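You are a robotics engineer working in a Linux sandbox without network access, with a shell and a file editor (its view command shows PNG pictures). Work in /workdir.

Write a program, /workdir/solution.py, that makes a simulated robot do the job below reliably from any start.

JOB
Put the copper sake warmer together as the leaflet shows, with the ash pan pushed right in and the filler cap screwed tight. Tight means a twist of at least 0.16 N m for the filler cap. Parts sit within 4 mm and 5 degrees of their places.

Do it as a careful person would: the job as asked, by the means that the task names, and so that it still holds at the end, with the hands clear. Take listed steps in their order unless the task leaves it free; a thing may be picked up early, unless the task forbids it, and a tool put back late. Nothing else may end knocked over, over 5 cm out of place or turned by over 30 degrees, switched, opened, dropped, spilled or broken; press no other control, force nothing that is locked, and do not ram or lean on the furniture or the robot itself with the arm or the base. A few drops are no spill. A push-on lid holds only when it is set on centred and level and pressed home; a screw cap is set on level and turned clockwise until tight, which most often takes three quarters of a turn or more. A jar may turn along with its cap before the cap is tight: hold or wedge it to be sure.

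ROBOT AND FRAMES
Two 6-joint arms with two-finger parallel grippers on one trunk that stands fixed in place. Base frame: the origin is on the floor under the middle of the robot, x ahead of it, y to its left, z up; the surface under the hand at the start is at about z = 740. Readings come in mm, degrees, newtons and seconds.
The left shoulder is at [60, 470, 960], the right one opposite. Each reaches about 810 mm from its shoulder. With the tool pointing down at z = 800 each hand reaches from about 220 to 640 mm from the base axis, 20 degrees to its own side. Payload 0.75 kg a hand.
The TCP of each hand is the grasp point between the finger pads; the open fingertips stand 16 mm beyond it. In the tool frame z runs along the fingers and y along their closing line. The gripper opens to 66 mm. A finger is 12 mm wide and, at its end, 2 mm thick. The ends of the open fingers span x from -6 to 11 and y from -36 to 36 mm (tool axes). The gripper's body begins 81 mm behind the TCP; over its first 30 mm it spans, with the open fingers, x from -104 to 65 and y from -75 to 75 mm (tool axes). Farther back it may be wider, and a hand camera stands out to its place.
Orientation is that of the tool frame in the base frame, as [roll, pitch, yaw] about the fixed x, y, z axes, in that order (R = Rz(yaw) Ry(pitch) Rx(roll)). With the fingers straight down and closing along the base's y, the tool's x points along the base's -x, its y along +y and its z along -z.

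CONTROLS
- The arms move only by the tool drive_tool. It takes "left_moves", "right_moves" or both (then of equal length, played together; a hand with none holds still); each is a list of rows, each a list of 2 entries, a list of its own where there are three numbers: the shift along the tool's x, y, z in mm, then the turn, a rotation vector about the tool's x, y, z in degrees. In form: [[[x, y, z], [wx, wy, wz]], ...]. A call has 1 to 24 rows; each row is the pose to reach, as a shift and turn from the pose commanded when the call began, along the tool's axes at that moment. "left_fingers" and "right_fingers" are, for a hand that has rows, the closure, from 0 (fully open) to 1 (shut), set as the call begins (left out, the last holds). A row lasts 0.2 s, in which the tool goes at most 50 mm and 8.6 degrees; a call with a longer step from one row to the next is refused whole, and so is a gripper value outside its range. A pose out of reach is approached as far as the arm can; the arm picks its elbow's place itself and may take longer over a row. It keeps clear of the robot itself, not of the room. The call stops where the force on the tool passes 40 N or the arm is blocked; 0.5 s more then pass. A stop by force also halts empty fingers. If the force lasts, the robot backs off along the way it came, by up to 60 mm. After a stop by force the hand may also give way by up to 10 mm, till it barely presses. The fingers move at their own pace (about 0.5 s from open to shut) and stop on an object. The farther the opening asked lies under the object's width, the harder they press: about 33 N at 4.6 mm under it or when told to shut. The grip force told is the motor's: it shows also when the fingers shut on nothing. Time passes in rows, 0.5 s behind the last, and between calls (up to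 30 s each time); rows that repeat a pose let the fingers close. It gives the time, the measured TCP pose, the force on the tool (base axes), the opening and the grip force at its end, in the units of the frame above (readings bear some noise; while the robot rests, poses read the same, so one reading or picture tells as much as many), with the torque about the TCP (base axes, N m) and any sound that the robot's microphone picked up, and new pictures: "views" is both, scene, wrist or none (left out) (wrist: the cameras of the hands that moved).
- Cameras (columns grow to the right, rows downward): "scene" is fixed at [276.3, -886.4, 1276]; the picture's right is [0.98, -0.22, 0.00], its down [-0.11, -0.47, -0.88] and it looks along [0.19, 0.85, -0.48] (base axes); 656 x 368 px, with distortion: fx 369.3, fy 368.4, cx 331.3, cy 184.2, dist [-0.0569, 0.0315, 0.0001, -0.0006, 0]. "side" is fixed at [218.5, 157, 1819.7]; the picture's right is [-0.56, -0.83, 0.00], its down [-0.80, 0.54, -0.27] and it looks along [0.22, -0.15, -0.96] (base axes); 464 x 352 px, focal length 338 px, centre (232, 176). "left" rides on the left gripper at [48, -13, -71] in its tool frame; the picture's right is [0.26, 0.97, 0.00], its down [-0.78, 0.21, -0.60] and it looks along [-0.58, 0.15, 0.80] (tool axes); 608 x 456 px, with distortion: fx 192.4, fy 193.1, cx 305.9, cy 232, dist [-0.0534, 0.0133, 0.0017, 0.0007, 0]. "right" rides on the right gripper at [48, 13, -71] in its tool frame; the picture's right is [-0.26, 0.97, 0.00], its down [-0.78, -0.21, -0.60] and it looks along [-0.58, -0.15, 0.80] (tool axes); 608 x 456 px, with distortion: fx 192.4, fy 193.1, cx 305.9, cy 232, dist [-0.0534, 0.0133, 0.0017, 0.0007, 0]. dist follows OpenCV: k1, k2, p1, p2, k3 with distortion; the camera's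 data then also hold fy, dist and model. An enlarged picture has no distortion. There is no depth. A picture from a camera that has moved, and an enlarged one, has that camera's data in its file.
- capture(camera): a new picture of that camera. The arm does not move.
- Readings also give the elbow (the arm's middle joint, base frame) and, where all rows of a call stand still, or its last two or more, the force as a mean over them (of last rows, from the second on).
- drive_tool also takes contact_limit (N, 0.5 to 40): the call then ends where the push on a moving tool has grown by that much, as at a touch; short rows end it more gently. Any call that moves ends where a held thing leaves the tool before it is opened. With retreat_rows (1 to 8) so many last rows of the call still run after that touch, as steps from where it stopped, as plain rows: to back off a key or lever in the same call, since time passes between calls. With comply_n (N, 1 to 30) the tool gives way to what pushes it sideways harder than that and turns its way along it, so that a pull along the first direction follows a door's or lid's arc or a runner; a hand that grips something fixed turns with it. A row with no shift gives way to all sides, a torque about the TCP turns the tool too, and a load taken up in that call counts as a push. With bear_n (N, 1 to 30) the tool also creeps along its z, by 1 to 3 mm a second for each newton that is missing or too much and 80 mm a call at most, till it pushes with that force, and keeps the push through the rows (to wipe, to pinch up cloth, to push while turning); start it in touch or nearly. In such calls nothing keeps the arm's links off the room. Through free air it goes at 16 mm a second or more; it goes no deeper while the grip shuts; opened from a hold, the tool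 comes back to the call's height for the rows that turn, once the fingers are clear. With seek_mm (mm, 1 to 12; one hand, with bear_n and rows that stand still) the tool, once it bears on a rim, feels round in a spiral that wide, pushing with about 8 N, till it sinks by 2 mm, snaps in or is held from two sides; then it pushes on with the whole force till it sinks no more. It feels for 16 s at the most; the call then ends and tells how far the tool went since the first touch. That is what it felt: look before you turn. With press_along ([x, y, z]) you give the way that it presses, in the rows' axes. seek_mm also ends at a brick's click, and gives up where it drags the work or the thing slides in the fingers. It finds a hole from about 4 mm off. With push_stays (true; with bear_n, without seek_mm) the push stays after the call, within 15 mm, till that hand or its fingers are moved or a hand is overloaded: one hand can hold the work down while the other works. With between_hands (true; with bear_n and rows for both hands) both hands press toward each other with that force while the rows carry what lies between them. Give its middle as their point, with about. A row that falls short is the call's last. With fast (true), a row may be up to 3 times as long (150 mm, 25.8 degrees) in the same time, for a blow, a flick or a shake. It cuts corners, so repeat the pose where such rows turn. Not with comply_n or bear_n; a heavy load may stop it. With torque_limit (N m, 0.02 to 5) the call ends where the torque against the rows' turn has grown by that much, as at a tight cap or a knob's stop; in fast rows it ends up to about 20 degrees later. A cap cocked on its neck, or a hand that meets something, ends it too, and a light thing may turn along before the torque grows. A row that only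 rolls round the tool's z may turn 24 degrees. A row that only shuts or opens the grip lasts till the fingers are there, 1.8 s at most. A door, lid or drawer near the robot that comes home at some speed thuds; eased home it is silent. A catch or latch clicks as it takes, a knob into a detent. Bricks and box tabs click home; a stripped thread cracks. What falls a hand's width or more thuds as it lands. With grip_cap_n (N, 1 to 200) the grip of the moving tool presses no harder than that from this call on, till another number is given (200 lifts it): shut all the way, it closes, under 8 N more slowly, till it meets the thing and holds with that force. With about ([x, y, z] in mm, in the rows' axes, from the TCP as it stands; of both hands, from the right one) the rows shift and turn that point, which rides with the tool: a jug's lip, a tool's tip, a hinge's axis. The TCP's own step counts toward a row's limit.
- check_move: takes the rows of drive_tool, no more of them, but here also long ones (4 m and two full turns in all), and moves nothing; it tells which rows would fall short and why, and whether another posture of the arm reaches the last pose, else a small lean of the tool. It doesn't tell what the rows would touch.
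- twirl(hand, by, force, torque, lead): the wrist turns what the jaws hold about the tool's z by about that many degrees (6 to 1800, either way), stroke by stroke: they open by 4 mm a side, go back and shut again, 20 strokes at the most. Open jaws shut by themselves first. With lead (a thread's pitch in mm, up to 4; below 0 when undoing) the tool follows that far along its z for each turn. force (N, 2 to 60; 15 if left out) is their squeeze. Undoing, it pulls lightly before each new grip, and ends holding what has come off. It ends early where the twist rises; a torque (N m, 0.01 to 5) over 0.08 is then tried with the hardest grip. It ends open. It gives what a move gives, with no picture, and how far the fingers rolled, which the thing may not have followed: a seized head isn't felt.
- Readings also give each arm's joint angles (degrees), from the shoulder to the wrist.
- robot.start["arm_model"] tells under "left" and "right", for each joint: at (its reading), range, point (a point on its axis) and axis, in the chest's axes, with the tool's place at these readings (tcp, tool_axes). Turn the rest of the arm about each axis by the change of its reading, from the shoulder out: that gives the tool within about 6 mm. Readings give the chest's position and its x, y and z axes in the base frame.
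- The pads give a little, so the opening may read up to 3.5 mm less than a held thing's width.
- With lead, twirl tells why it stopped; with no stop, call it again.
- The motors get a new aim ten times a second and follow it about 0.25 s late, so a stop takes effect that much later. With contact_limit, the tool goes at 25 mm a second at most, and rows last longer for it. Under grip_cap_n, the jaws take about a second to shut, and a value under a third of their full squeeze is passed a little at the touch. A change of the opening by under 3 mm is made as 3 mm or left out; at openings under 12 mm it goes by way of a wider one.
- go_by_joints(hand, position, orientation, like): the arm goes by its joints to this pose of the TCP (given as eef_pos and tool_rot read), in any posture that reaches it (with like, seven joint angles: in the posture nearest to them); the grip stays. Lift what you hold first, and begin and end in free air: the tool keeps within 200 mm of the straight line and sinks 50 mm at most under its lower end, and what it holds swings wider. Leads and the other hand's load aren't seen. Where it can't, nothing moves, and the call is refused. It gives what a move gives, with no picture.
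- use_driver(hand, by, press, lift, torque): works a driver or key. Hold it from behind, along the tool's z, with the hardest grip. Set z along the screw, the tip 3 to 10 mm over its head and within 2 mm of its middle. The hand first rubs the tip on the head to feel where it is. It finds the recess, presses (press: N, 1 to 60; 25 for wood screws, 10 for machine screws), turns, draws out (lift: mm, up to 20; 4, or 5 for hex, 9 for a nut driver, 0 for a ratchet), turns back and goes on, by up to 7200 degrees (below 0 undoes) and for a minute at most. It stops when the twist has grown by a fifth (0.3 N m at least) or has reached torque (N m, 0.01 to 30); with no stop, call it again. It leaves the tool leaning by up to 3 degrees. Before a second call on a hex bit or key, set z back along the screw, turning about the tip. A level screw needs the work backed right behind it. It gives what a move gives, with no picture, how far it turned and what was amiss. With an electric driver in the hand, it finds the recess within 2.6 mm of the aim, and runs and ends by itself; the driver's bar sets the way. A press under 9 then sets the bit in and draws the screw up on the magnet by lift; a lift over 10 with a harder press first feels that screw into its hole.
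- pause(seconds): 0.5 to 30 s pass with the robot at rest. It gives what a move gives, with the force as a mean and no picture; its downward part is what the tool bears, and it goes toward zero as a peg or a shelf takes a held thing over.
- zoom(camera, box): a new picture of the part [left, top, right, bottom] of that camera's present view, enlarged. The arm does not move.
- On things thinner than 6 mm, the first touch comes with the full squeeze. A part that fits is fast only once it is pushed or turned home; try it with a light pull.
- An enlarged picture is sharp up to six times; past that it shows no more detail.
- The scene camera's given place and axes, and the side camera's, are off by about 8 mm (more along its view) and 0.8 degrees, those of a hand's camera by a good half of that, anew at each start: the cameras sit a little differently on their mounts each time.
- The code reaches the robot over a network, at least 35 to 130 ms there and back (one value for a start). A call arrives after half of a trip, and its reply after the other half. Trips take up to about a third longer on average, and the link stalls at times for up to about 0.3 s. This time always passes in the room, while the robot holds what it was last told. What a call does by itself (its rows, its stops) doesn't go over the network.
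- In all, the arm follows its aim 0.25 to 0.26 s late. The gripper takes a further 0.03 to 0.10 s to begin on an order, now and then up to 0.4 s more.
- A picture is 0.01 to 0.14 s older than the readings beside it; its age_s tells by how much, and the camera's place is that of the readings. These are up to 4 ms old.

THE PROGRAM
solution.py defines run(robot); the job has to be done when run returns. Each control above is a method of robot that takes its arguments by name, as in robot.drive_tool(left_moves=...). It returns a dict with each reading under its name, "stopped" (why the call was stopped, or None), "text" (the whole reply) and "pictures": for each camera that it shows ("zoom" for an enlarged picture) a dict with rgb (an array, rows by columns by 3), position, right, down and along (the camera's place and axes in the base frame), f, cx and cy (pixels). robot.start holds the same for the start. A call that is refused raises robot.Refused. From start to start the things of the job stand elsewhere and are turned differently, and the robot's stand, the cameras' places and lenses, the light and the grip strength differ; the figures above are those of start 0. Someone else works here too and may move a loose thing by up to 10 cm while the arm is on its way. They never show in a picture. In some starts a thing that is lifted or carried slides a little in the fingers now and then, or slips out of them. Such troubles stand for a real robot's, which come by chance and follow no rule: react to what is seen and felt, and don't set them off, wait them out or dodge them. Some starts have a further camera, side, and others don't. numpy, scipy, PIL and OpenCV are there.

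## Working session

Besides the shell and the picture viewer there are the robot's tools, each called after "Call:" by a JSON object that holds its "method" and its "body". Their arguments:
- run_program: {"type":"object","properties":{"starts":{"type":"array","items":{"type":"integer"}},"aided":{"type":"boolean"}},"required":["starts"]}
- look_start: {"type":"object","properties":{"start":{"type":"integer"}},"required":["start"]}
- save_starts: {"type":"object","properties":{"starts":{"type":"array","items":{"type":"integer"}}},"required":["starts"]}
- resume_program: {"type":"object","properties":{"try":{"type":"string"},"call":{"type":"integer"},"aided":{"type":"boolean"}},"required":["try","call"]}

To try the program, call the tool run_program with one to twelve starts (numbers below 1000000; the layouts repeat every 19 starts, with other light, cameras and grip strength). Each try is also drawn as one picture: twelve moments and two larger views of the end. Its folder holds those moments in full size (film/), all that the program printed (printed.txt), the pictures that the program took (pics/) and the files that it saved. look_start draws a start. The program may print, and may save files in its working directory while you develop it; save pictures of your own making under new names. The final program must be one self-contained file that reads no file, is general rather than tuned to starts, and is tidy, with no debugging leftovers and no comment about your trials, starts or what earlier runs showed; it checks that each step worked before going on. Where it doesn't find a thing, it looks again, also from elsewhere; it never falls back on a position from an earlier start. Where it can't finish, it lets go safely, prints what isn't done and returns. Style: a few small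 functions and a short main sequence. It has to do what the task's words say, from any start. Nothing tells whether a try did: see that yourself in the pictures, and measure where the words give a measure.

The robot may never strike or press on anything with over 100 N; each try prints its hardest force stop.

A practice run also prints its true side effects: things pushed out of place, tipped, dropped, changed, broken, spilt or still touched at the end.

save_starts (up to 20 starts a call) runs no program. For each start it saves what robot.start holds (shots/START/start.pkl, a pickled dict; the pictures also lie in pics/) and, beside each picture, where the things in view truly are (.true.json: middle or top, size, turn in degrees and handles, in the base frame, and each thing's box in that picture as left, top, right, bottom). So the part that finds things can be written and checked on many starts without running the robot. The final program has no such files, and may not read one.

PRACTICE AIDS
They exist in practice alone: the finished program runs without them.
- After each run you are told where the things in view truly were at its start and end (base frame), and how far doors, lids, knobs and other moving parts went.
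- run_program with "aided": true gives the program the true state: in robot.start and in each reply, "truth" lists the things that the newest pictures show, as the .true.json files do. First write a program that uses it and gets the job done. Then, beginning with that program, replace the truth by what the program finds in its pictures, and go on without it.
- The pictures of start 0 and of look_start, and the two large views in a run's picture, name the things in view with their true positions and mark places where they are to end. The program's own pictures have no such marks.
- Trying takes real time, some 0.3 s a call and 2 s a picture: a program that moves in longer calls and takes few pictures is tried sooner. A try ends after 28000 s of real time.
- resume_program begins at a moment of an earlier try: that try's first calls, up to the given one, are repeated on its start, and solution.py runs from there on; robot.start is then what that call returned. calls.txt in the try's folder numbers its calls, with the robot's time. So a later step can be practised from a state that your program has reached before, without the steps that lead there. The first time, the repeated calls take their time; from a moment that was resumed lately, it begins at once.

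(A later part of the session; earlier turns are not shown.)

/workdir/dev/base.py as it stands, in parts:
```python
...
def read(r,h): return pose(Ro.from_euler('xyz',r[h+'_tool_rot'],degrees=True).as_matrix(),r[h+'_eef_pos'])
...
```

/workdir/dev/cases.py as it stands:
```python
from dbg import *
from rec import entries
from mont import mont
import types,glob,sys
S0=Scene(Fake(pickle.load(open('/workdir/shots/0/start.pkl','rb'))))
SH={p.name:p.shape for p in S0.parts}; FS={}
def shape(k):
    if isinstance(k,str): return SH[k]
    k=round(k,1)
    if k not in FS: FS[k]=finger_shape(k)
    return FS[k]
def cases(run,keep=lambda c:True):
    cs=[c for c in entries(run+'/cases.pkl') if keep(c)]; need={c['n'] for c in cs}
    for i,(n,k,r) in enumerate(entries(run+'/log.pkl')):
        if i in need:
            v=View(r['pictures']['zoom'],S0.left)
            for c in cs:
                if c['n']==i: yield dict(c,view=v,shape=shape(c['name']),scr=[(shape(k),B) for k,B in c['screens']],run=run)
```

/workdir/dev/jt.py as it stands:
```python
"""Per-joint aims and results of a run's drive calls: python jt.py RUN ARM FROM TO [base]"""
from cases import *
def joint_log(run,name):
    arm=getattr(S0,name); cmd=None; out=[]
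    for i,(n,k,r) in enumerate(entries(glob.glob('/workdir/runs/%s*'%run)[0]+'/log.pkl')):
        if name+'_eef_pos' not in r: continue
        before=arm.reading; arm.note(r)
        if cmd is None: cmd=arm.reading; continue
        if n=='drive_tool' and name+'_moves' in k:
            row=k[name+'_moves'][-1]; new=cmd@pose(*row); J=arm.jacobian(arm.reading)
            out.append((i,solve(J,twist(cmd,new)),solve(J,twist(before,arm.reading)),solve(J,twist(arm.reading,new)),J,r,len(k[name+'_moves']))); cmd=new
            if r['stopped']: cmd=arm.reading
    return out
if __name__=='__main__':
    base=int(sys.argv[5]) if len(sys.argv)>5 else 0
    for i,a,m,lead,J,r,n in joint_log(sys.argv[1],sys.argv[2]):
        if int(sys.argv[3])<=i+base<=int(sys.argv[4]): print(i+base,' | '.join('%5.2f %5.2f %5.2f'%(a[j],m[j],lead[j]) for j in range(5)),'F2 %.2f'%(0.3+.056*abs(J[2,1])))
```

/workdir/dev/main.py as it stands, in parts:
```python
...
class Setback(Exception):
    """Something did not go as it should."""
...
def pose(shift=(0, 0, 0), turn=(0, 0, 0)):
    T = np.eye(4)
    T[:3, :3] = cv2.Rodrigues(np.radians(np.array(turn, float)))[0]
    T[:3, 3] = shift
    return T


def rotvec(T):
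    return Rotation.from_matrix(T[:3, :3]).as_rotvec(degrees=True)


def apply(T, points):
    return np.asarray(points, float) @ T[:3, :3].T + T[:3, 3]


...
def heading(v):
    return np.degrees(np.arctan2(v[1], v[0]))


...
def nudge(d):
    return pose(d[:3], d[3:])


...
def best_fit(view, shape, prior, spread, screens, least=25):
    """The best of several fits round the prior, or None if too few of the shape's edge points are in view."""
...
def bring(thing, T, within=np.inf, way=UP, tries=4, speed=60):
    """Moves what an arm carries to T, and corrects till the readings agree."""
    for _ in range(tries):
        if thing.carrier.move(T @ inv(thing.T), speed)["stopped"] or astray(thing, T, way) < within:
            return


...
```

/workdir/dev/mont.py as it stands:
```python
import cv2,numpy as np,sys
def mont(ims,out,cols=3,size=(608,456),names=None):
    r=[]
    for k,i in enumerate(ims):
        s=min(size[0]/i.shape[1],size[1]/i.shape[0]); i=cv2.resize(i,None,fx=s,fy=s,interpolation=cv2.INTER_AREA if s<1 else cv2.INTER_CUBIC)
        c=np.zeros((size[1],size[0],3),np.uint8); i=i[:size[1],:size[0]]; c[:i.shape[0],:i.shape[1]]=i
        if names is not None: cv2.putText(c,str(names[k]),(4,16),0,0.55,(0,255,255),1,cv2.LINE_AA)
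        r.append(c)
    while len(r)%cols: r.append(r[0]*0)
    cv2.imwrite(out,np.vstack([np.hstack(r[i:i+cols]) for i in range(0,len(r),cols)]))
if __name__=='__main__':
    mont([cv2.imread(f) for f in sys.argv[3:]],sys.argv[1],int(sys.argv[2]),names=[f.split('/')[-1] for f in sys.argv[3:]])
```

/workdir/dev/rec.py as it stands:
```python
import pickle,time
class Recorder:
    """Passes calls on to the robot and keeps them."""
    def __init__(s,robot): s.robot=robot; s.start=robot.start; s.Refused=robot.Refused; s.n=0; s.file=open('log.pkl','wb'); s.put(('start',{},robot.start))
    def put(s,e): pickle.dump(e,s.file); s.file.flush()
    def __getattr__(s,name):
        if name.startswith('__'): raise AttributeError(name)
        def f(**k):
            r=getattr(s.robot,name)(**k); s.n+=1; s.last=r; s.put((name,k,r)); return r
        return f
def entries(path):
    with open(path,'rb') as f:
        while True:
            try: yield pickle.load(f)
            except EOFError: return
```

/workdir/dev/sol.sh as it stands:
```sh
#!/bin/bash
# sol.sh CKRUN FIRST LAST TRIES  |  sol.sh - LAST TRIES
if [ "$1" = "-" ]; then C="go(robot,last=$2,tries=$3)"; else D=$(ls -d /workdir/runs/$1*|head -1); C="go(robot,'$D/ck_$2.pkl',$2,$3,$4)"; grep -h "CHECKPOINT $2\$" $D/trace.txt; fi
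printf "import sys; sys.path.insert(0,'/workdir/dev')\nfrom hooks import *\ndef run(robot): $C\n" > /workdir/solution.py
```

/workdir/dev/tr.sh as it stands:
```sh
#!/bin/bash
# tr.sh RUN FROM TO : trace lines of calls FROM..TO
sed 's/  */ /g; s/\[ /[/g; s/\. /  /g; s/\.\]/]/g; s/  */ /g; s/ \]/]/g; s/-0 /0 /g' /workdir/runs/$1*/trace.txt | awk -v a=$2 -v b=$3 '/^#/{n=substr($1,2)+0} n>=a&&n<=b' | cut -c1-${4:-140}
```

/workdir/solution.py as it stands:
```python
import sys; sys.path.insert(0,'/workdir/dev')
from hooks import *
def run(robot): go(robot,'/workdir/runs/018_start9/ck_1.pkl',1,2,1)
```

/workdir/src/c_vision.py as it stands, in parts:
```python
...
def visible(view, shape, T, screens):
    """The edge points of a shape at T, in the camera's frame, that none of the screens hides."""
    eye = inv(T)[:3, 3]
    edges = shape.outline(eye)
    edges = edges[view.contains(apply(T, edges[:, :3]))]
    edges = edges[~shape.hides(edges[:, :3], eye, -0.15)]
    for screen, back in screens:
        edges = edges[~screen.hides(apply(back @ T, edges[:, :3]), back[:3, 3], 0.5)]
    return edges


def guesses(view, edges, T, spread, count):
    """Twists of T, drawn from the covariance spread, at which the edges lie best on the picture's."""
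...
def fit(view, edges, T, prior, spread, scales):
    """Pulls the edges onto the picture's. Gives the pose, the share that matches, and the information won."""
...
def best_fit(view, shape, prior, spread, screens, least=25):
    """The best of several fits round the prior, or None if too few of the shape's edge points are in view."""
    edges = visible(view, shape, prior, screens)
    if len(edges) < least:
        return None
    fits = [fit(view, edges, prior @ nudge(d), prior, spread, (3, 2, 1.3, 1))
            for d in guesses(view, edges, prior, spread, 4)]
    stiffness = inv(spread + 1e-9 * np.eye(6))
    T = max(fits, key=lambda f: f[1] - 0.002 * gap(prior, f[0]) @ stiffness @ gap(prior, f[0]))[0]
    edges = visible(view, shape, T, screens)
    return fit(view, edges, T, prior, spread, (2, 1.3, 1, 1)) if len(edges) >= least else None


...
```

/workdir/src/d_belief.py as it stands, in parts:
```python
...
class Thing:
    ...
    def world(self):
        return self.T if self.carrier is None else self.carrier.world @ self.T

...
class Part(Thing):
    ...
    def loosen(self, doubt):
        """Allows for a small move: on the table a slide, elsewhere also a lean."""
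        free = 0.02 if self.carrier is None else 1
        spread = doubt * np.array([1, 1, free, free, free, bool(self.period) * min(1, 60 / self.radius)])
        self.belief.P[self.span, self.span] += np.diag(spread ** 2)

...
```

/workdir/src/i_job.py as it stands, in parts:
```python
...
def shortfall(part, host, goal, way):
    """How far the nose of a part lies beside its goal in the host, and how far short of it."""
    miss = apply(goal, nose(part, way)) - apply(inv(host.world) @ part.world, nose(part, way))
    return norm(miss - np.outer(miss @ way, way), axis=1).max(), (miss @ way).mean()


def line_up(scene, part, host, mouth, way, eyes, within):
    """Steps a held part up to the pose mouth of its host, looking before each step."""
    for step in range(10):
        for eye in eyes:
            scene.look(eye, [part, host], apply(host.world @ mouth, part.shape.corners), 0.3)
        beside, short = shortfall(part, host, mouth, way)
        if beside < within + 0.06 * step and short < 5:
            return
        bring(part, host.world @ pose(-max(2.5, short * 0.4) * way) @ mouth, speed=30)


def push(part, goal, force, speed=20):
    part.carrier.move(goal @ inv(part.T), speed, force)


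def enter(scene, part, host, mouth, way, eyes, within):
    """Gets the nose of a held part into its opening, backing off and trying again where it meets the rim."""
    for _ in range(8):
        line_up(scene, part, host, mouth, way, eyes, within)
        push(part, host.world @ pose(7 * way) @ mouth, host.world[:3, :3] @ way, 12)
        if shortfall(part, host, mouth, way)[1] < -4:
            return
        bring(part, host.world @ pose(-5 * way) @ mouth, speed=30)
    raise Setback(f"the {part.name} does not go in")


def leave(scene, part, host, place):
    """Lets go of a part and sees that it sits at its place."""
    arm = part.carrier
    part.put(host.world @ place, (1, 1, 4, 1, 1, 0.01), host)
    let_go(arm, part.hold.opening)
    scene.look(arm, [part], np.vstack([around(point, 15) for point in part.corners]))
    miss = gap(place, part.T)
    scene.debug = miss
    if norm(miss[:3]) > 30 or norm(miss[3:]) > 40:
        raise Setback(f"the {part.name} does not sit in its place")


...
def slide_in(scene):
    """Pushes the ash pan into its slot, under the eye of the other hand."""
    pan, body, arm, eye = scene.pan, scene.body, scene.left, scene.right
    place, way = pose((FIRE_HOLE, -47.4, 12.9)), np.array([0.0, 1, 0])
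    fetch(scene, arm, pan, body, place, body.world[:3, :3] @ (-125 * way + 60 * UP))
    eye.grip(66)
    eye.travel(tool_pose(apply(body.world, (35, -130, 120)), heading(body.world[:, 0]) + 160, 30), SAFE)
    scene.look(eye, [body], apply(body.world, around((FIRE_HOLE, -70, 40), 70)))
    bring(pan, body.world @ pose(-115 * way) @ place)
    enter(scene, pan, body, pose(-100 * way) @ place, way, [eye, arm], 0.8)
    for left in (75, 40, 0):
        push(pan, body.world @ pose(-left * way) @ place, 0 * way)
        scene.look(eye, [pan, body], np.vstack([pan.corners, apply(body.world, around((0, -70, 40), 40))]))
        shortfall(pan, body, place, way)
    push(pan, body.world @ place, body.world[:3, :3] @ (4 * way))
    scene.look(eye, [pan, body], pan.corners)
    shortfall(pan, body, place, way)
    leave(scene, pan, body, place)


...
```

Call:
{"method": "resume_program", "body": {"try": "018_start9", "call": 149}}

```text
start 9: the program ran to its end; ended at 382 s after 171 calls; force stops 0; side effects: kd drawer is still touched; picture: runs/023_start9/film.png
truly, at the start (base frame, mm): copper warmer body middle [570.0, -40.0, 809.0], turned -89.0 degrees; ash pan middle [446.0, 184.0, 755.0], turned -87.0 degrees; iron fire pot middle [544.0, 289.0, 778.0], turned -88.0 degrees; charcoal briquette middle [418.0, 310.0, 763.0], turned -64.0 degrees; snack grill middle [643.0, 192.0, 772.0], turned -3.0 degrees; bath cover middle [504.0, -390.0, 757.0], turned -94.0 degrees; tin beaker middle [630.0, -258.0, 798.0], turned -92.0 degrees; beaker lid middle [368.0, -43.0, 754.0], turned -89.0 degrees; tin beaker middle [643.0, -327.0, 798.0], turned -97.0 degrees; beaker lid middle [453.0, -188.0, 754.0], turned -101.0 degrees; sake thermometer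 middle [629.0, 354.0, 786.0], turned -90.0 degrees; filler cap middle [421.0, 61.0, 749.0], turned -90.0 degrees
truly, at the end (base frame, mm): copper warmer body middle [469.0, -17.0, 809.0], turned -106.0 degrees; ash pan middle [351.0, 120.0, 762.0], turned -106.0 degrees; iron fire pot middle [544.0, 289.0, 778.0], turned -88.0 degrees; charcoal briquette middle [418.0, 310.0, 763.0], turned -64.0 degrees; snack grill middle [643.0, 192.0, 772.0], turned -3.0 degrees; bath cover middle [504.0, -390.0, 757.0], turned -94.0 degrees; tin beaker middle [630.0, -258.0, 798.0], turned -92.0 degrees; beaker lid middle [283.0, -98.0, 754.0], turned -89.0 degrees; tin beaker middle [643.0, -327.0, 798.0], turned -97.0 degrees; beaker lid middle [464.0, -239.0, 754.0], turned -101.0 degrees; sake thermometer middle [629.0, 354.0, 786.0], turned -90.0 degrees; filler cap middle [324.0, -159.0, 749.0], turned -105.0 degrees
setback 1 the ash pan does not go in
FAILED Setback('the ash pan does not go in')
```

```bash
cd /workdir; dev/tr.sh 023 166 192 | grep -v '^ '| head -70; dev/tr.sh 023 192 400 | grep -B1 -A1 '\[0.9' | cut -c1-80 | head -24;  ls runs/023_start9/ov/ | head -20 | tr '\n' ' '
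```

```text
#166 mv r [0 -1 -118] miss [2.8 -1.7 1.3 -0.4 -0.1 -0.1] F [1 1 5] w65.6 
#167 see r body 0.86 n96 [0.6 0.3 0.1 0.2 -0.1 -0.2]
#168 mv l [12 -5 -61] miss [0.5 -4.4 0.9 -0.3 0.1 -0.1] F [-3 6 4] w15.4 
#168 line_up ash pan body
#169 see r ash pan 0.85 n407 [-0.2 1 0.4 -0.3 0.2 0.1]
#169 see r body 0.85 n44 [-0.3 0.3 0.1 0 0.1 -0]
#170 see l ash pan 0.81 n158 [0.1 0 0.1 0.2 0 -0.1]
#170 see l body 0.87 n14 [0.1 -0.1 0.5 0 0 0]
#170 off 4.5 short 12.6
#171 mv l [8 2 -1] miss [0.7 -2.1 1 -0.5 -0.2 0] F [-4 5 2] w15.4 
#172 see r ash pan 0.83 n402 [-0.4 0.2 0.8 0 0 0]
#172 see r body 0.74 n36 [-0.4 0.5 0.1 0 0 -0]
#173 see l ash pan 0.82 n168 [0.2 -0.2 -0.3 0 -0.1 0]
#173 see l body hidden
#173 off 3.1 short 4.1
#174 mv l [2 1 -1] miss [0.5 -1.7 -0.2 -0.4 0.1 -0] F [-5 6 1] w15.4 
#175 see r ash pan 0.78 n439 [-0.3 0.1 0.7 -0.1 0 0.1]
#175 see r body 0.78 n36 [-0.4 0.3 0.1 0 0 0]
#176 see l ash pan 0.78 n168 [0.2 -0.1 -0.4 0 0 -0]
#176 see l body hidden
#176 off 1.8 short 1.8
#177 mv l [0 2 -0] miss [-0.1 2.4 -1 0.4 0 0.1] F [4 -7 -9] w15.4 
#178 see r ash pan 0.80 n414 [-0.4 0.4 0.6 0.1 0.1 -0.1]
#178 see r body 0.68 n38 [-0.5 0.3 0.1 0 0 0]
#179 see l ash pan 0.80 n168 [0.2 -0.1 -0.3 0.1 -0.1 0]
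#179 see l body hidden
#179 off 2.4 short 3.3
#180 mv l [0 -2 1] miss [0.2 -1.7 1 -0.2 0 0] F [0 0 -6] w15.4 
#181 see r ash pan 0.80 n415 [-0.4 0.2 0.6 -0.1 0.1 -0]
#181 see r body 0.62 n36 [-0.6 0.4 0.1 0 0 0]
#182 see l ash pan 0.81 n168 [0.3 -0.2 -0.4 0 0 0]
#182 see l body hidden
#182 off 2.3 short 2.1
#183 mv l [0 2 -1] miss [-0.8 0.6 -0.7 -0.2 0.1 -0] F [-1 0 -1] w15.4 
#184 see r ash pan 0.80 n431 [-0.4 0.3 0.7 0 0.1 -0.1]
#184 see r body 0.64 n37 [-0.6 0.4 0.1 0 0 0]
#185 see l ash pan 0.78 n168 [0.3 -0.2 -0.4 0 -0.1 0]
#185 see l body hidden
#185 off 0.5 short 3.6
#186 mv l [10 -3 0] miss [-7.5 1.2 -3.1 0.7 0.5 -0.2] F [-14 13 5] w15.4 
#186 off 4.8 short 0.7
#187 mv l [-4 2 3] miss [-0.1 1.7 -1.8 0.6 0 0.1] F [4 -8 -8] w15.4 
#187 line_up ash pan body
#188 see r ash pan 0.82 n394 [-0.9 0.3 1.4 0.7 -0.1 0.1]
#188 see r body 0.33 n39 [0 0 0 0 0 -0]
#189 see l ash pan 0.80 n167 [0.4 0 -0.2 0.2 -0.1 0]
#189 see l body hidden
#189 off 2.9 short 5.4
#190 mv l [2 -3 1] miss [0 -1.8 2 -0.3 -0.2 -0.4] F [-4 7 2] w15.4 
#191 see r ash pan 0.80 n422 [-0.3 0.3 0.5 -0.1 0.1 -0.1]
#191 see r body 0.49 n17 [-0.2 -0.3 0 0 0 0.1]
#192 see l ash pan 0.80 n167 [0.2 -0.1 -0.3 0.1 -0.1 0.1]
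#192 see l body hidden
#192 off 3.9 short 1.4
153.jpg 155.jpg 159.jpg 167.jpg 169.jpg 170.jpg 172.jpg 173.jpg 175.jpg 176.jpg 178.jpg 179.jpg 181.jpg 182.jpg 184.jpg 185.jpg 188.jpg 189.jpg 191.jpg 192.jpg 
```

```bash
cd /workdir; python3 dev/mont.py /tmp/m.jpg 3 runs/023_start9/ov/{167,169,170,184,185,188}.jpg
```

```text
(no output)
```

View /tmp/m.jpg

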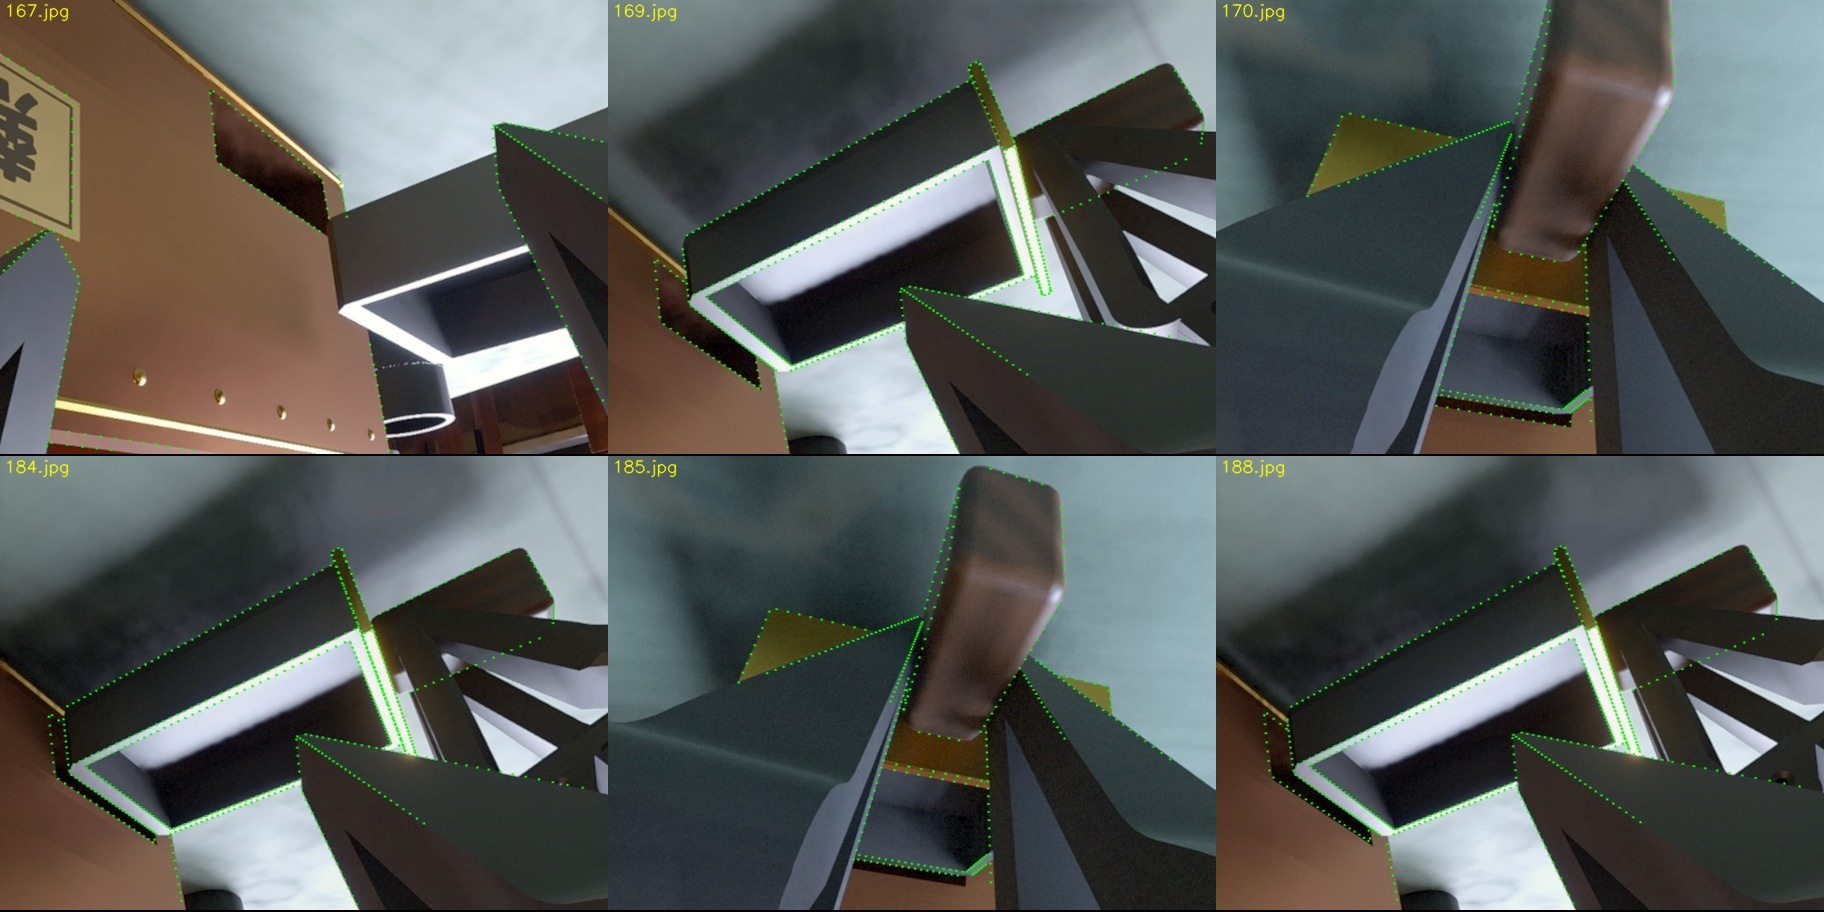

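```bash
cd /workdir; python3 - <<'E'
import sys; sys.path.insert(0,'/workdir/dev')
from cases import *
T0=None
for c in cases('runs/023_start9',lambda c:c['name']=='body' and c['n']<40):
    if T0 is None: T0=c['T']; print('eye',inv(T0)[:3,3])
    if norm(c['T'][:3,3]-T0[:3,3])<30:
        P=pose((-72,-70,25)); r=best_fit(c['view'],c['shape'],T0,np.diag([.5,.5,.5,.01,.01,.01])**2,c['scr'],14)
        print(c['n']+149,'prior',gap(T0@P,c['prior']@P),'post',gap(T0@P,c['T']@P),'%.2f'%c['share'],'| from first',gap(T0@P,r[0]@P)[:3],'%.2f'%r[1],'cam',c['cam'][:3,3])
E
```

```text
eye [ 110.62 -171.    158.26]
167 prior [-0.32 -0.49  0.21 -0.17  0.12  0.21] post [ 0. -0.  0.  0.  0.  0.] 0.86 | from first [-0.01 -0.02  0.01] 0.87 cam [279.04 -48.51 898.42]
169 prior [ 0.   -0.05  0.06 -0.02  0.02  0.01] post [-0.28  0.3   0.27 -0.02  0.07 -0.  ] 0.85 | from first [-0.31  0.14  0.6 ] 0.90 cam [278.77 -48.41 898.33]
172 prior [-0.29  0.18  0.47 -0.05  0.1  -0.01] post [-0.75  0.7   0.63 -0.05  0.11 -0.04] 0.74 | from first [-0.54  0.25  1.13] 0.79 cam [278.72 -48.39 898.1 ]
175 prior [-0.69  0.63  0.72 -0.05  0.12 -0.04] post [-1.12  0.93  0.86 -0.05  0.14 -0.03] 0.78 | from first [-0.03 -0.22 -0.19] 0.57 cam [278.71 -48.36 897.96]
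178 prior [-1.07  0.89  0.9  -0.05  0.14 -0.04] post [-1.58  1.22  1.02 -0.04  0.15 -0.03] 0.68 | from first [-0.91  0.44  1.81] 0.75 cam [278.71 -48.37 897.88]
181 prior [-1.56  1.2   1.04 -0.05  0.16 -0.03] post [-2.11  1.55  1.14 -0.05  0.17 -0.03] 0.62 | from first [-0.15 -0.22 -0.08] 0.64 cam [278.71 -48.37 897.81]
184 prior [-2.07  1.53  1.17 -0.05  0.17 -0.03] post [-2.66  1.85  1.24 -0.04  0.18 -0.01] 0.64 | from first [-0.22 -0.21  0.02] 0.60 cam [278.71 -48.38 897.76]
188 prior [-2.58  1.8   1.3  -0.03  0.19 -0.01] post [-2.58  1.8   1.3  -0.03  0.19 -0.01] 0.33 | from first [-0.49 -0.09  0.38] 0.29 cam [278.7  -48.44 897.74]
```

```bash
cd /workdir; dev/tr.sh 023 180 400 | grep -B1 -A1 'mv l.*\] w[0-9.]* *\[' | grep -v '^--' | cut -c1-90 | paste - - - | cut -c1-150; cd dev; python3 jt.py 023 left 168 190 149
```

```text
168  1.53  1.44  0.14 | 10.53 10.62  0.45 | -2.86 -2.96 -0.36 | 10.12  9.06  0.52 | -8.09 -7.73 -0.39 F2 0.71
171  1.20  1.15  0.18 |  0.44  0.39  0.50 | -0.87 -0.68 -0.56 | -0.39  0.29 -0.16 | -0.17 -0.52 -0.03 F2 0.72
174  0.38  0.44  0.12 |  0.34  0.46  0.38 | -0.46 -0.59 -0.44 | -0.78 -0.98  0.04 |  0.48  0.11  0.34 F2 0.72
177 -0.23  0.01 -0.13 | -1.41 -0.03 -1.00 |  0.97  0.40  0.13 |  0.55  0.78 -0.20 |  0.29  0.49  0.14 F2 0.72
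180  0.26 -0.02  0.16 | -0.01 -0.03 -0.96 | -0.98 -0.55 -0.31 | -0.72 -1.10  0.19 | -0.26 -0.01 -0.11 F2 0.72
183  0.10  0.16  0.10 |  1.10 -0.00  0.13 |  1.00  0.64  0.06 |  0.85  0.69  0.35 | -0.28 -0.68  0.29 F2 0.72
186  1.43  0.17  1.35 |  1.18  0.99  0.32 | -2.72 -1.44 -1.22 | -1.50 -1.42  0.28 |  0.75  1.15 -0.11 F2 0.72
187 -1.90 -0.45 -0.07 | -2.40 -0.83 -1.26 |  3.02  1.46  0.37 |  1.77  1.93  0.15 | -0.61 -0.38 -0.37 F2 0.71
190  0.68  0.38  0.24 |  1.65 -0.03  0.45 | -1.98 -1.06 -0.56 | -3.08 -2.72 -0.27 |  0.74  0.22  0.15 F2 0.72
```

```bash
cd /workdir; grep -B1 -A1 'mv l.*w15.*\[' runs/023_start9/trace.txt | grep -v '^--' | sed 's/  */ /g; s/\[ /[/g; s/\. / /g' | cut -c1-70 | paste - - - | cut -c1-150;  sed -n '/zoom/!p' runs/023_start9/calls.txt | tail -3
```

```text
316 378.5 s drive_tool
319 380.9 s drive_tool
320 382.3 s drive_tool
```

```bash
cd /workdir; dev/tr.sh 023 180 400 | grep -E 'mv l|off|line_up' | grep -B3 'line_up' | grep -v '^--'| grep -v line_up | cut -c1-75 | paste - - - | cut -c1-170; dev/tr.sh 023 180 400 | grep -E 'mv l \[(7|8|9|1[0-9]) ' | cut -c1-80
```

```text
#186 mv l [10 -3 0] miss [-7.5 1.2 -3.1 0.7 0.5 -0.2] F [-14 13 5] w15.4 	#186 off 4.8 short 0.7	#187 mv l [-4 2 3] miss [-0.1 1.7 -1.8 0.6 0 0.1] F [4 -8 -8] w15.4 
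#199 mv l [8 -3 -0] miss [-6.9 0.7 -4.3 0.3 0.7 -0.2] F [-11 12 4] w15.4 	#199 off 6.1 short -0.0	#200 mv l [-5 3 4] miss [-1 2.1 -2.3 0.2 0.2 -0.1] F [6 -8 -8] w15.4 
#227 mv l [10 -4 0] miss [-6.3 0.8 -3.2 0.7 0.5 -0.1] F [-12 12 5] w15.4 	#227 off 5.0 short -0.6	#228 mv l [-5 2 3] miss [-0.5 2.4 -1.1 0.4 0.3 0.2] F [6 -9 -8] w15.4 
#237 mv l [9 -2 -1] miss [-6.6 -0.3 -2.7 0.4 0.8 -0.1] F [-8 6 5] w15.4 	#237 off 5.1 short -0.6	#238 mv l [-5 4 3] miss [-0.6 1.3 -2 0.2 0.2 0.2] F [6 -9 -8] w15.4 
#250 mv l [6 -2 -0] miss [-5.5 -0.6 -2.2 0.3 0.4 -0.1] F [-12 13 5] w15.4 	#250 off 4.0 short -1.8	#251 mv l [-6 4 2] miss [-0.3 1.3 -2.1 0.3 0 -0.2] F [6 -10 -8] w15.4 
#275 mv l [9 -3 -0] miss [-5.3 -0.8 -2.1 0.2 0.6 -0] F [-11 12 3] w15.4 	#275 off 4.1 short -2.0	#276 mv l [-6 4 2] miss [0.6 0.8 -1.3 0.4 0.2 0.2] F [6 -7 -8] w15.4 
#300 mv l [9 -3 -0] miss [-4.9 0.4 -0.4 0.5 0.5 0] F [-11 11 5] w15.4 	#300 off 2.1 short -2.0	#301 mv l [-7 3 0] miss [-0.3 1.7 -1.7 0.5 0.2 0.2] F [4 -9 -9] w15.4 
#186 mv l [10 -3 0] miss [-7.5 1.2 -3.1 0.7 0.5 -0.2] F [-14 13 5] w15.4 
#199 mv l [8 -3 -0] miss [-6.9 0.7 -4.3 0.3 0.7 -0.2] F [-11 12 4] w15.4 
#227 mv l [10 -4 0] miss [-6.3 0.8 -3.2 0.7 0.5 -0.1] F [-12 12 5] w15.4 
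#237 mv l [9 -2 -1] miss [-6.6 -0.3 -2.7 0.4 0.8 -0.1] F [-8 6 5] w15.4 
#275 mv l [9 -3 -0] miss [-5.3 -0.8 -2.1 0.2 0.6 -0] F [-11 12 3] w15.4 
#300 mv l [9 -3 -0] miss [-4.9 0.4 -0.4 0.5 0.5 0] F [-11 11 5] w15.4 
#319 mv l [9 -3 0] miss [-3.8 1 -0.8 0.6 0.3 0.1] F [-9 10 5] w15.4 
```

```bash
cd /workdir; printf 'def run(robot): pass\n' > solution.py; python3 - <<'E'
import sys; sys.path.insert(0,'/workdir/dev')
from cases import *
for c in entries('runs/023_start9/cases.pkl'):
    if c['name'] in('ash pan','body') and (c['n'] in(4,6,10,18,20,21,35,36) or c['n']>165):
        W=c['cam']@c['T']; print(c['n']+149,c['name'],apply(W,(0,3.7,15.4) if c['name']!='body' else (27.5,0,69)),rotvec(pose(turn=-UP*heading(W[:,0]))@W),heading(W[:,0]).round(1))
E
```

```text
153 ash pan [468.   441.92 755.47] [ 0.03  0.08 -0.  ] -93.8
155 ash pan [467.79 441.91 755.47] [ 0.04  0.09 -0.  ] -93.9
159 ash pan [469.94 444.51 817.27] [ 0.6  -0.03  0.  ] -94.2
167 body [466.43 -16.58 809.06] [-0.02 -0.03 -0.  ] -106.2
169 ash pan [343.02 118.62 769.54] [-0.28 -0.11 -0.  ] -106.2
169 body [466.51 -16.39 809.06] [-0.02 -0.02 -0.  ] -106.2
170 ash pan [342.99 118.53 769.47] [-0.09 -0.16 -0.  ] -106.3
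170 body [466.45 -16.36 809.08] [-0.02 -0.02 -0.  ] -106.2
184 ash pan [355.07 122.06 768.38] [-0.06 -0.14 -0.  ] -106.3
184 body [468.54 -14.77 809.09] [-0.04 -0.03 -0.  ] -106.2
185 ash pan [354.88 121.89 768.03] [-0.04 -0.24 -0.  ] -106.3
315 ash pan [353.82 118.25 769.32] [ 0.38 -0.38  0.  ] -106.5
317 ash pan [352.02 120.52 767.62] [-0.09 -0.02 -0.  ] -106.5
317 body [464.29 -16.87 808.94] [ 0.05 -0.17  0.  ] -106.4
318 ash pan [351.94 120.46 767.51] [-0.03 -0.07 -0.  ] -106.5
```

Call:
{"method": "resume_program", "body": {"try": "023_start9", "call": 185}}

```text
start 9: the program ran to its end; ended at 300 s after 0 calls; force stops 0; side effects: kd drawer is still touched; picture: runs/024_start9/film.png
truly, at the start (base frame, mm): copper warmer body middle [570.0, -40.0, 809.0], turned -89.0 degrees; ash pan middle [446.0, 184.0, 755.0], turned -87.0 degrees; iron fire pot middle [544.0, 289.0, 778.0], turned -88.0 degrees; charcoal briquette middle [418.0, 310.0, 763.0], turned -64.0 degrees; snack grill middle [643.0, 192.0, 772.0], turned -3.0 degrees; bath cover middle [504.0, -390.0, 757.0], turned -94.0 degrees; tin beaker middle [630.0, -258.0, 798.0], turned -92.0 degrees; beaker lid middle [368.0, -43.0, 754.0], turned -89.0 degrees; tin beaker middle [643.0, -327.0, 798.0], turned -97.0 degrees; beaker lid middle [453.0, -188.0, 754.0], turned -101.0 degrees; sake thermometer middle [629.0, 354.0, 786.0], turned -90.0 degrees; filler cap middle [421.0, 61.0, 749.0], turned -90.0 degrees
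truly, at the end (base frame, mm): copper warmer body middle [469.0, -17.0, 809.0], turned -106.0 degrees; ash pan middle [358.0, 120.0, 767.0], turned -106.0 degrees; iron fire pot middle [544.0, 289.0, 778.0], turned -88.0 degrees; charcoal briquette middle [418.0, 310.0, 763.0], turned -64.0 degrees; snack grill middle [643.0, 192.0, 772.0], turned -3.0 degrees; bath cover middle [504.0, -390.0, 757.0], turned -94.0 degrees; tin beaker middle [630.0, -258.0, 798.0], turned -92.0 degrees; beaker lid middle [283.0, -98.0, 754.0], turned -89.0 degrees; tin beaker middle [643.0, -327.0, 798.0], turned -97.0 degrees; beaker lid middle [464.0, -239.0, 754.0], turned -101.0 degrees; sake thermometer middle [629.0, 354.0, 786.0], turned -90.0 degrees; filler cap middle [324.0, -159.0, 749.0], turned -105.0 degrees
```

```bash
cd /workdir; python3 - <<'E'
p='src/c_vision.py'; s=open(p).read()
s=s.replace("back[:3, 3], 0.5)]","back[:3, 3], 1.5)]")
s=s.replace('''    fits = [fit(view, edges, prior @ nudge(d), prior, spread, (3, 2, 1.3, 1))
            for d in guesses(view, edges, prior, spread, 4)]
''','''    scales = np.minimum((3, 2, 1.3, 1), 1 + np.sqrt(np.trace(spread[:3, :3])) / 2)
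    fits = [fit(view, edges, prior @ nudge(d), prior, spread, scales) for d in guesses(view, edges, prior, spread, 4)]
''').replace("fit(view, edges, T, prior, spread, (2, 1.3, 1, 1))","fit(view, edges, T, prior, spread, (1.3, 1, 1))")
open(p,'w').write(s)
p='src/i_job.py'; s=open(p).read()
s=s.replace("apply(host.world @ mouth, part.shape.corners), 0.3)","apply(host.world @ mouth, part.shape.corners), 0.15)")
a=s.index('def enter'); b=s.index('def leave')
s=s[:a]+'''def enter(scene, part, host, mouth, way, eyes, within, lead=(0, 0, 0)):
    """Gets the nose of a held part into its opening from beside it by lead, and tries again if it meets the rim."""
    for attempt in range(8):
        aside = lead + np.cross(way, RANDOM.normal(0, 0.25 * min(attempt, 3), 3))
        line_up(scene, part, host, pose(aside) @ mouth, way, eyes, within)
        push(part, host.world @ pose(7 * way) @ mouth, host.world[:3, :3] @ way, 8)
        if shortfall(part, host, mouth, way)[1] < -3.5:
            return
        bring(part, host.world @ pose(aside - 5 * way) @ mouth, speed=30)
        part.loosen(1)
        host.loosen(0.5)
    raise Setback(f"the {part.name} does not go in")


'''+s[b:]
s=s.replace("way, [eye, arm], 0.8)","way, [eye, arm], 1.3, 2.5 * UP)").replace("pose(-115 * way) @ place)","pose(-115 * way + 2.5 * UP) @ place)")
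open(p,'w').write(s)
E
dev/sol.sh 018 1 2 1
```

```text
#149 CHECKPOINT 1
```

Call:
{"method": "resume_program", "body": {"try": "018_start9", "call": 149}}

```text
start 9: the program ran to its end; ended at 366 s after 75 calls; force stops 2, the hardest at 40 N; side effects: none; picture: runs/025_start9/film.png
truly, at the start (base frame, mm): copper warmer body middle [570.0, -40.0, 809.0], turned -89.0 degrees; ash pan middle [446.0, 184.0, 755.0], turned -87.0 degrees; iron fire pot middle [544.0, 289.0, 778.0], turned -88.0 degrees; charcoal briquette middle [418.0, 310.0, 763.0], turned -64.0 degrees; snack grill middle [643.0, 192.0, 772.0], turned -3.0 degrees; bath cover middle [504.0, -390.0, 757.0], turned -94.0 degrees; tin beaker middle [630.0, -258.0, 798.0], turned -92.0 degrees; beaker lid middle [368.0, -43.0, 754.0], turned -89.0 degrees; tin beaker middle [643.0, -327.0, 798.0], turned -97.0 degrees; beaker lid middle [453.0, -188.0, 754.0], turned -101.0 degrees; sake thermometer middle [629.0, 354.0, 786.0], turned -90.0 degrees; filler cap middle [421.0, 61.0, 749.0], turned -90.0 degrees
truly, at the end (base frame, mm): copper warmer body middle [480.0, -25.0, 809.0], turned -107.0 degrees; ash pan middle [403.0, 99.0, 765.0], turned -104.0 degrees; iron fire pot middle [508.0, 69.0, 844.0], turned -121.0 degrees; charcoal briquette middle [418.0, 310.0, 763.0], turned -64.0 degrees; snack grill middle [643.0, 192.0, 772.0], turned -3.0 degrees; bath cover middle [504.0, -390.0, 757.0], turned -94.0 degrees; tin beaker middle [630.0, -258.0, 798.0], turned -92.0 degrees; beaker lid middle [283.0, -98.0, 754.0], turned -89.0 degrees; tin beaker middle [643.0, -327.0, 798.0], turned -97.0 degrees; beaker lid middle [464.0, -239.0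, 754.0], turned -101.0 degrees; sake thermometer middle [629.0, 354.0, 786.0], turned -90.0 degrees; filler cap middle [324.0, -159.0, 749.0], turned -105.0 degrees
```

```bash
cd /workdir; dev/tr.sh 025 168 400 | grep -v 'hidden\|mv r' | cut -c1-110;  ls runs/025_start9/ov/ | tr '\n' ' '
```

```text
#169 see r body 0.89 n82 [0.3 0.5 0.3 0.2 -0.1 -0.2]
#170 mv l [10 -5 -57] miss [1.4 -2.9 2.4 -0.3 0 0.2] F [-4 6 4] w15.4 
#170 line_up ash pan body
#171 see r ash pan 0.85 n385 [0 1 0.2 -0.2 0.1 -0]
#171 see r body 0.81 n40 [-0.2 0.1 0.1 0 0.1 0]
#172 see l ash pan 0.87 n118 [0 0 0.1 0 0 -0.1]
#172 off 3.4 short 11.9
#173 mv l [8 0 -3] miss [2.2 -3.3 1.7 -0.8 -0.3 -0.2] F [-4 8 2] w15.4 
#174 see r ash pan 0.80 n414 [-0.3 -0.1 0.5 0 0.1 0]
#174 see r body 0.82 n15 [0 -0.1 0.1 0 0 0]
#175 see l ash pan 0.85 n126 [0.1 -0.1 -0.1 0 -0.1 -0]
#175 off 4.4 short 1.6
#176 mv l [0 2 -2] miss [0.3 -0.9 0.2 -0.1 -0.2 0.2] F [-3 5 2] w15.4 
#177 see r ash pan 0.84 n435 [-0.4 0.4 0.6 0 0 -0]
#177 see r body 0.53 n17 [0 -0.1 0.1 0 0 0]
#178 see l ash pan 0.83 n126 [0.2 -0.1 -0.2 0 0 0]
#178 off 1.1 short 1.5
#179 mv l [8 -2 -3] miss [-2 0.4 -1.3 -0.1 0.1 0.3] F [-8 9 5] w15.4 
#179 off 1.7 short -4.9
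#180 mv l [19 -5 1] miss [-12.1 1 -6.1 0.6 1 0.5] F [-14 14 3] w15.4 
#181 see r ash pan 0.64 n339 [-1.7 0.7 4 5.2 -0.7 1]
#181 see r body 0.61 n46 [0.3 -0.6 0 0 0 0]
#181 off 3.5 short 87.0
#182 mv l [46 -12 5] miss [-16.9 2 -6.4 0.8 1.6 1.9] F [-23 20 12] w15.4 
#183 see r ash pan 0.32/0.53/0.53 n318 [0.6 0.5 6.1 6.2 -0.3 -0.6]
#183 see r body 0.26 n37 [0 0 0 0 0 0]
#183 off 4.5 short 58.0
#184 mv l [57 -13 4] miss [-55.6 11.3 -3.9 0.1 -1.8 2.5] F [5 -6 3] w15.4 stopped in row 7 (left hand): the fo
#185 see r ash pan 0.48/0.48/0.48 n320 [-0.2 1.3 1.8 2.6 -0.6 -0.4]
#185 see r body 0.08 n38 [0 0 0 0 0 -0]
#185 off 4.7 short 55.9
#186 mv l [55 -12 4] miss [-51.6 9.7 -3.2 -0.8 -2.6 2.4] F [8 -9 -1] w15.4 stopped in row 6 (left hand): the f
#187 see r ash pan 0.51/0.50/0.50 n320 [0.2 0.8 1 1.6 0 -0.2]
#187 see r body 0.10 n22 [0 0 0 0 0 -0]
#187 off 5.4 short 51.9
#187 leave ash pan body
#188 mv l [0 0 0] miss [0 0.1 0.1 0 -0.1 -0] F [7 -8 -1] w15.4 
#189 grip 34 -> 34.6
#190 mv l [0 0 45] miss [-3.4 2 -2.8 0.3 -0.1 0.2] F [2 -1 -8] w34.6 
#191 see l ash pan 0.30 n139 [0 0 0 0 0 -0]
#191 DONE the ash pan [0 0 0 0 0 -0]
#191 CHECKPOINT 2
#191 seat left fire pot body
#191 take left fire pot tilt20 hd-15
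#195 grip 66 -> 65.9
#196 mv l [0 0 166] miss [-2.2 -0.8 0 -0.3 0 0.1] F [2 -2 -6] w65.9 
#197 mv l [186 181 0] miss [1.5 -1.3 -2 -0.5 0.9 -0.3] F [-11 4 -0] w65.9 
#198 mv l [-2 1 -97] miss [2 -1.1 2.1 0 -0.4 -0.3] F [0 0 5] w65.9 
#199 see l fire pot 0.74 n217 [-1 -0.4 0.1 0.1 0.1 -0]
#200 mv l [-1 0 -44] miss [-0.7 -1.6 -1.2 -0.2 0.2 -0] F [0 -1 5] w65.9 
#201 see l fire pot 0.75 n218 [-1 0.3 0.4 0 0.1 -0]
#202 mv l [0 2 -2] miss [0.8 0.8 -1.5 0.2 0.1 0.1] F [1 -1 4] w65.9 
#203 mv l [-1 -1 -14] miss [-1.1 -0.3 0.1 0.2 0.2 -0.2] F [1 0 5] w65.9 
#204 grip 0 -> 54.4
#205 mv l [0 0 60] miss [-1 0.4 -5.5 0.2 0.4 0.1] F [4 -2 -11] w54.4 
#206 see l fire pot 0.74 n199 [0.8 -0.3 0.6 -0.1 -0.5 0]
#206 carry fire pot
#207 mv l [0 0 103] miss [-2.5 1.2 -1.4 0.1 0 0.3] F [4 -2 -10] w54.4 
#208 mv l [-44 -213 -5] miss [-2.8 -0.7 2 0.7 -0.4 -0.6] F [-5 5 -2] w54.4 
#209 see l fire pot 0.68 n199 [-0.1 0.1 0 0 0.1 -0]
#209 see l body 0.35/0.72 n345 [3.5 13.3 0.2 0 0.1 -0.3]
#209 line_up fire pot body
#210 see l fire pot 0.79 n159 [0 0 0.2 0 -0.1 -0]
#210 see l body 0.96 n43 [0 0 0.1 0 0 -0]
#210 off 16.3 short 26.6
#211 mv l [15 -7 -16] miss [2.7 0.2 -1.2 0 0 0] F [-14 11 -7] w54.4 
#212 see l fire pot 0.77 n169 [0 0 0 0 0 0]
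#212 see l body 0.94 n66 [0.2 0.3 0.2 0 -0.1 -0.1]
#212 off 2.5 short 9.4
#213 mv l [-2 0 -6] miss [0 1.6 -1.3 0.5 0.5 0.2] F [10 -8 -3] w54.4 
#214 see l fire pot 0.78 n199 [-0.2 0 -0.1 0 0.1 0]
#214 see l body 0.95 n47 [0.2 -0.1 0.2 0 0 -0]
#214 off 2.6 short 2.2
#215 mv l [0 -2 0] miss [0.3 0.2 -3.9 -0.2 0 -0.1] F [19 -16 -3] w54.4 
#216 see l fire pot 0.82 n168 [-0.2 0 0 0 0.1 -0]
#216 see l body 0.89 n48 [-0.1 0.1 0.1 0 0 -0]
#216 off 0.1 short -1.5
#217 mv l [0 0 -5] miss [-0.9 0.3 -0.2 0.1 0.3 -0.1] F [-1 3 1] w54.4 
#217 off 1.4 short -7.2
#218 mv l [1 0 -49] miss [-1.2 1.1 2.5 0.2 0.2 -0.3] F [0 -1 1] w54.1 
#218 leave fire pot body
#219 mv l [0 0 0] miss [0 0.1 -0.5 0 0 -0] F [3 -2 -2] w54.1 
#220 grip 66 -> 65.9
#221 mv l [0 0 45] miss [0.7 -1.7 7.4 -0.8 -0.5 0.1] F [3 -2 -5] w65.9 
#222 see l fire pot 0.84 n140 [-0.5 -0.9 -5.3 -0.1 0.6 -0]
#222 DONE the fire pot [-0.32 -0.63 -5.14 -0.04 0.62 0]
#222 CHECKPOINT 3
#223 mv l [0 0 37] miss [-1 0.6 1.8 -0.1 -0.1 -0] F [3 -2 -5] w65.9 
#224 mv l [-202 397 68] miss [-1.2 0.6 0.5 -1.2 -0.9 -0] F [8 0 2] w65.9 
153.jpg 155.jpg 161.jpg 169.jpg 171.jpg 172.jpg 174.jpg 175.jpg 177.jpg 178.jpg 181.jpg 183.jpg 185.jpg 187.jpg 191.jpg 199.jpg 201.jpg 206.jpg 209.jpg 210.jpg 212.jpg 214.jpg 216.jpg 222.jpg 
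```

```bash
cd /workdir; python3 dev/mont.py /tmp/m.jpg 3 runs/025_start9/ov/{177,181,183,191,216,222}.jpg; cd dev;  python3 jt.py 025 left 176 182 149
```

```text
176  0.13 -0.03  0.18 |  0.29  0.36  0.44 | -0.26 -0.28 -0.44 | -0.54 -0.02 -0.07 |  0.63  0.67  0.05 F2 0.72
179  1.39  0.84  0.72 |  1.21  1.22  0.42 | -1.72 -1.27 -0.90 | -1.16 -1.06 -0.18 | -0.28 -0.15 -0.06 F2 0.72
180  1.47  0.74  1.42 |  1.61  1.87  0.17 | -3.18 -2.80 -1.31 | -2.19 -2.81  0.43 |  1.24  1.46 -0.24 F2 0.73
182  4.10  3.76  1.58 |  5.28  5.00  0.58 | -11.65 -11.26 -1.95 | -9.74 -10.09  0.50 |  9.06  9.52 -0.56 F2 0.76
```

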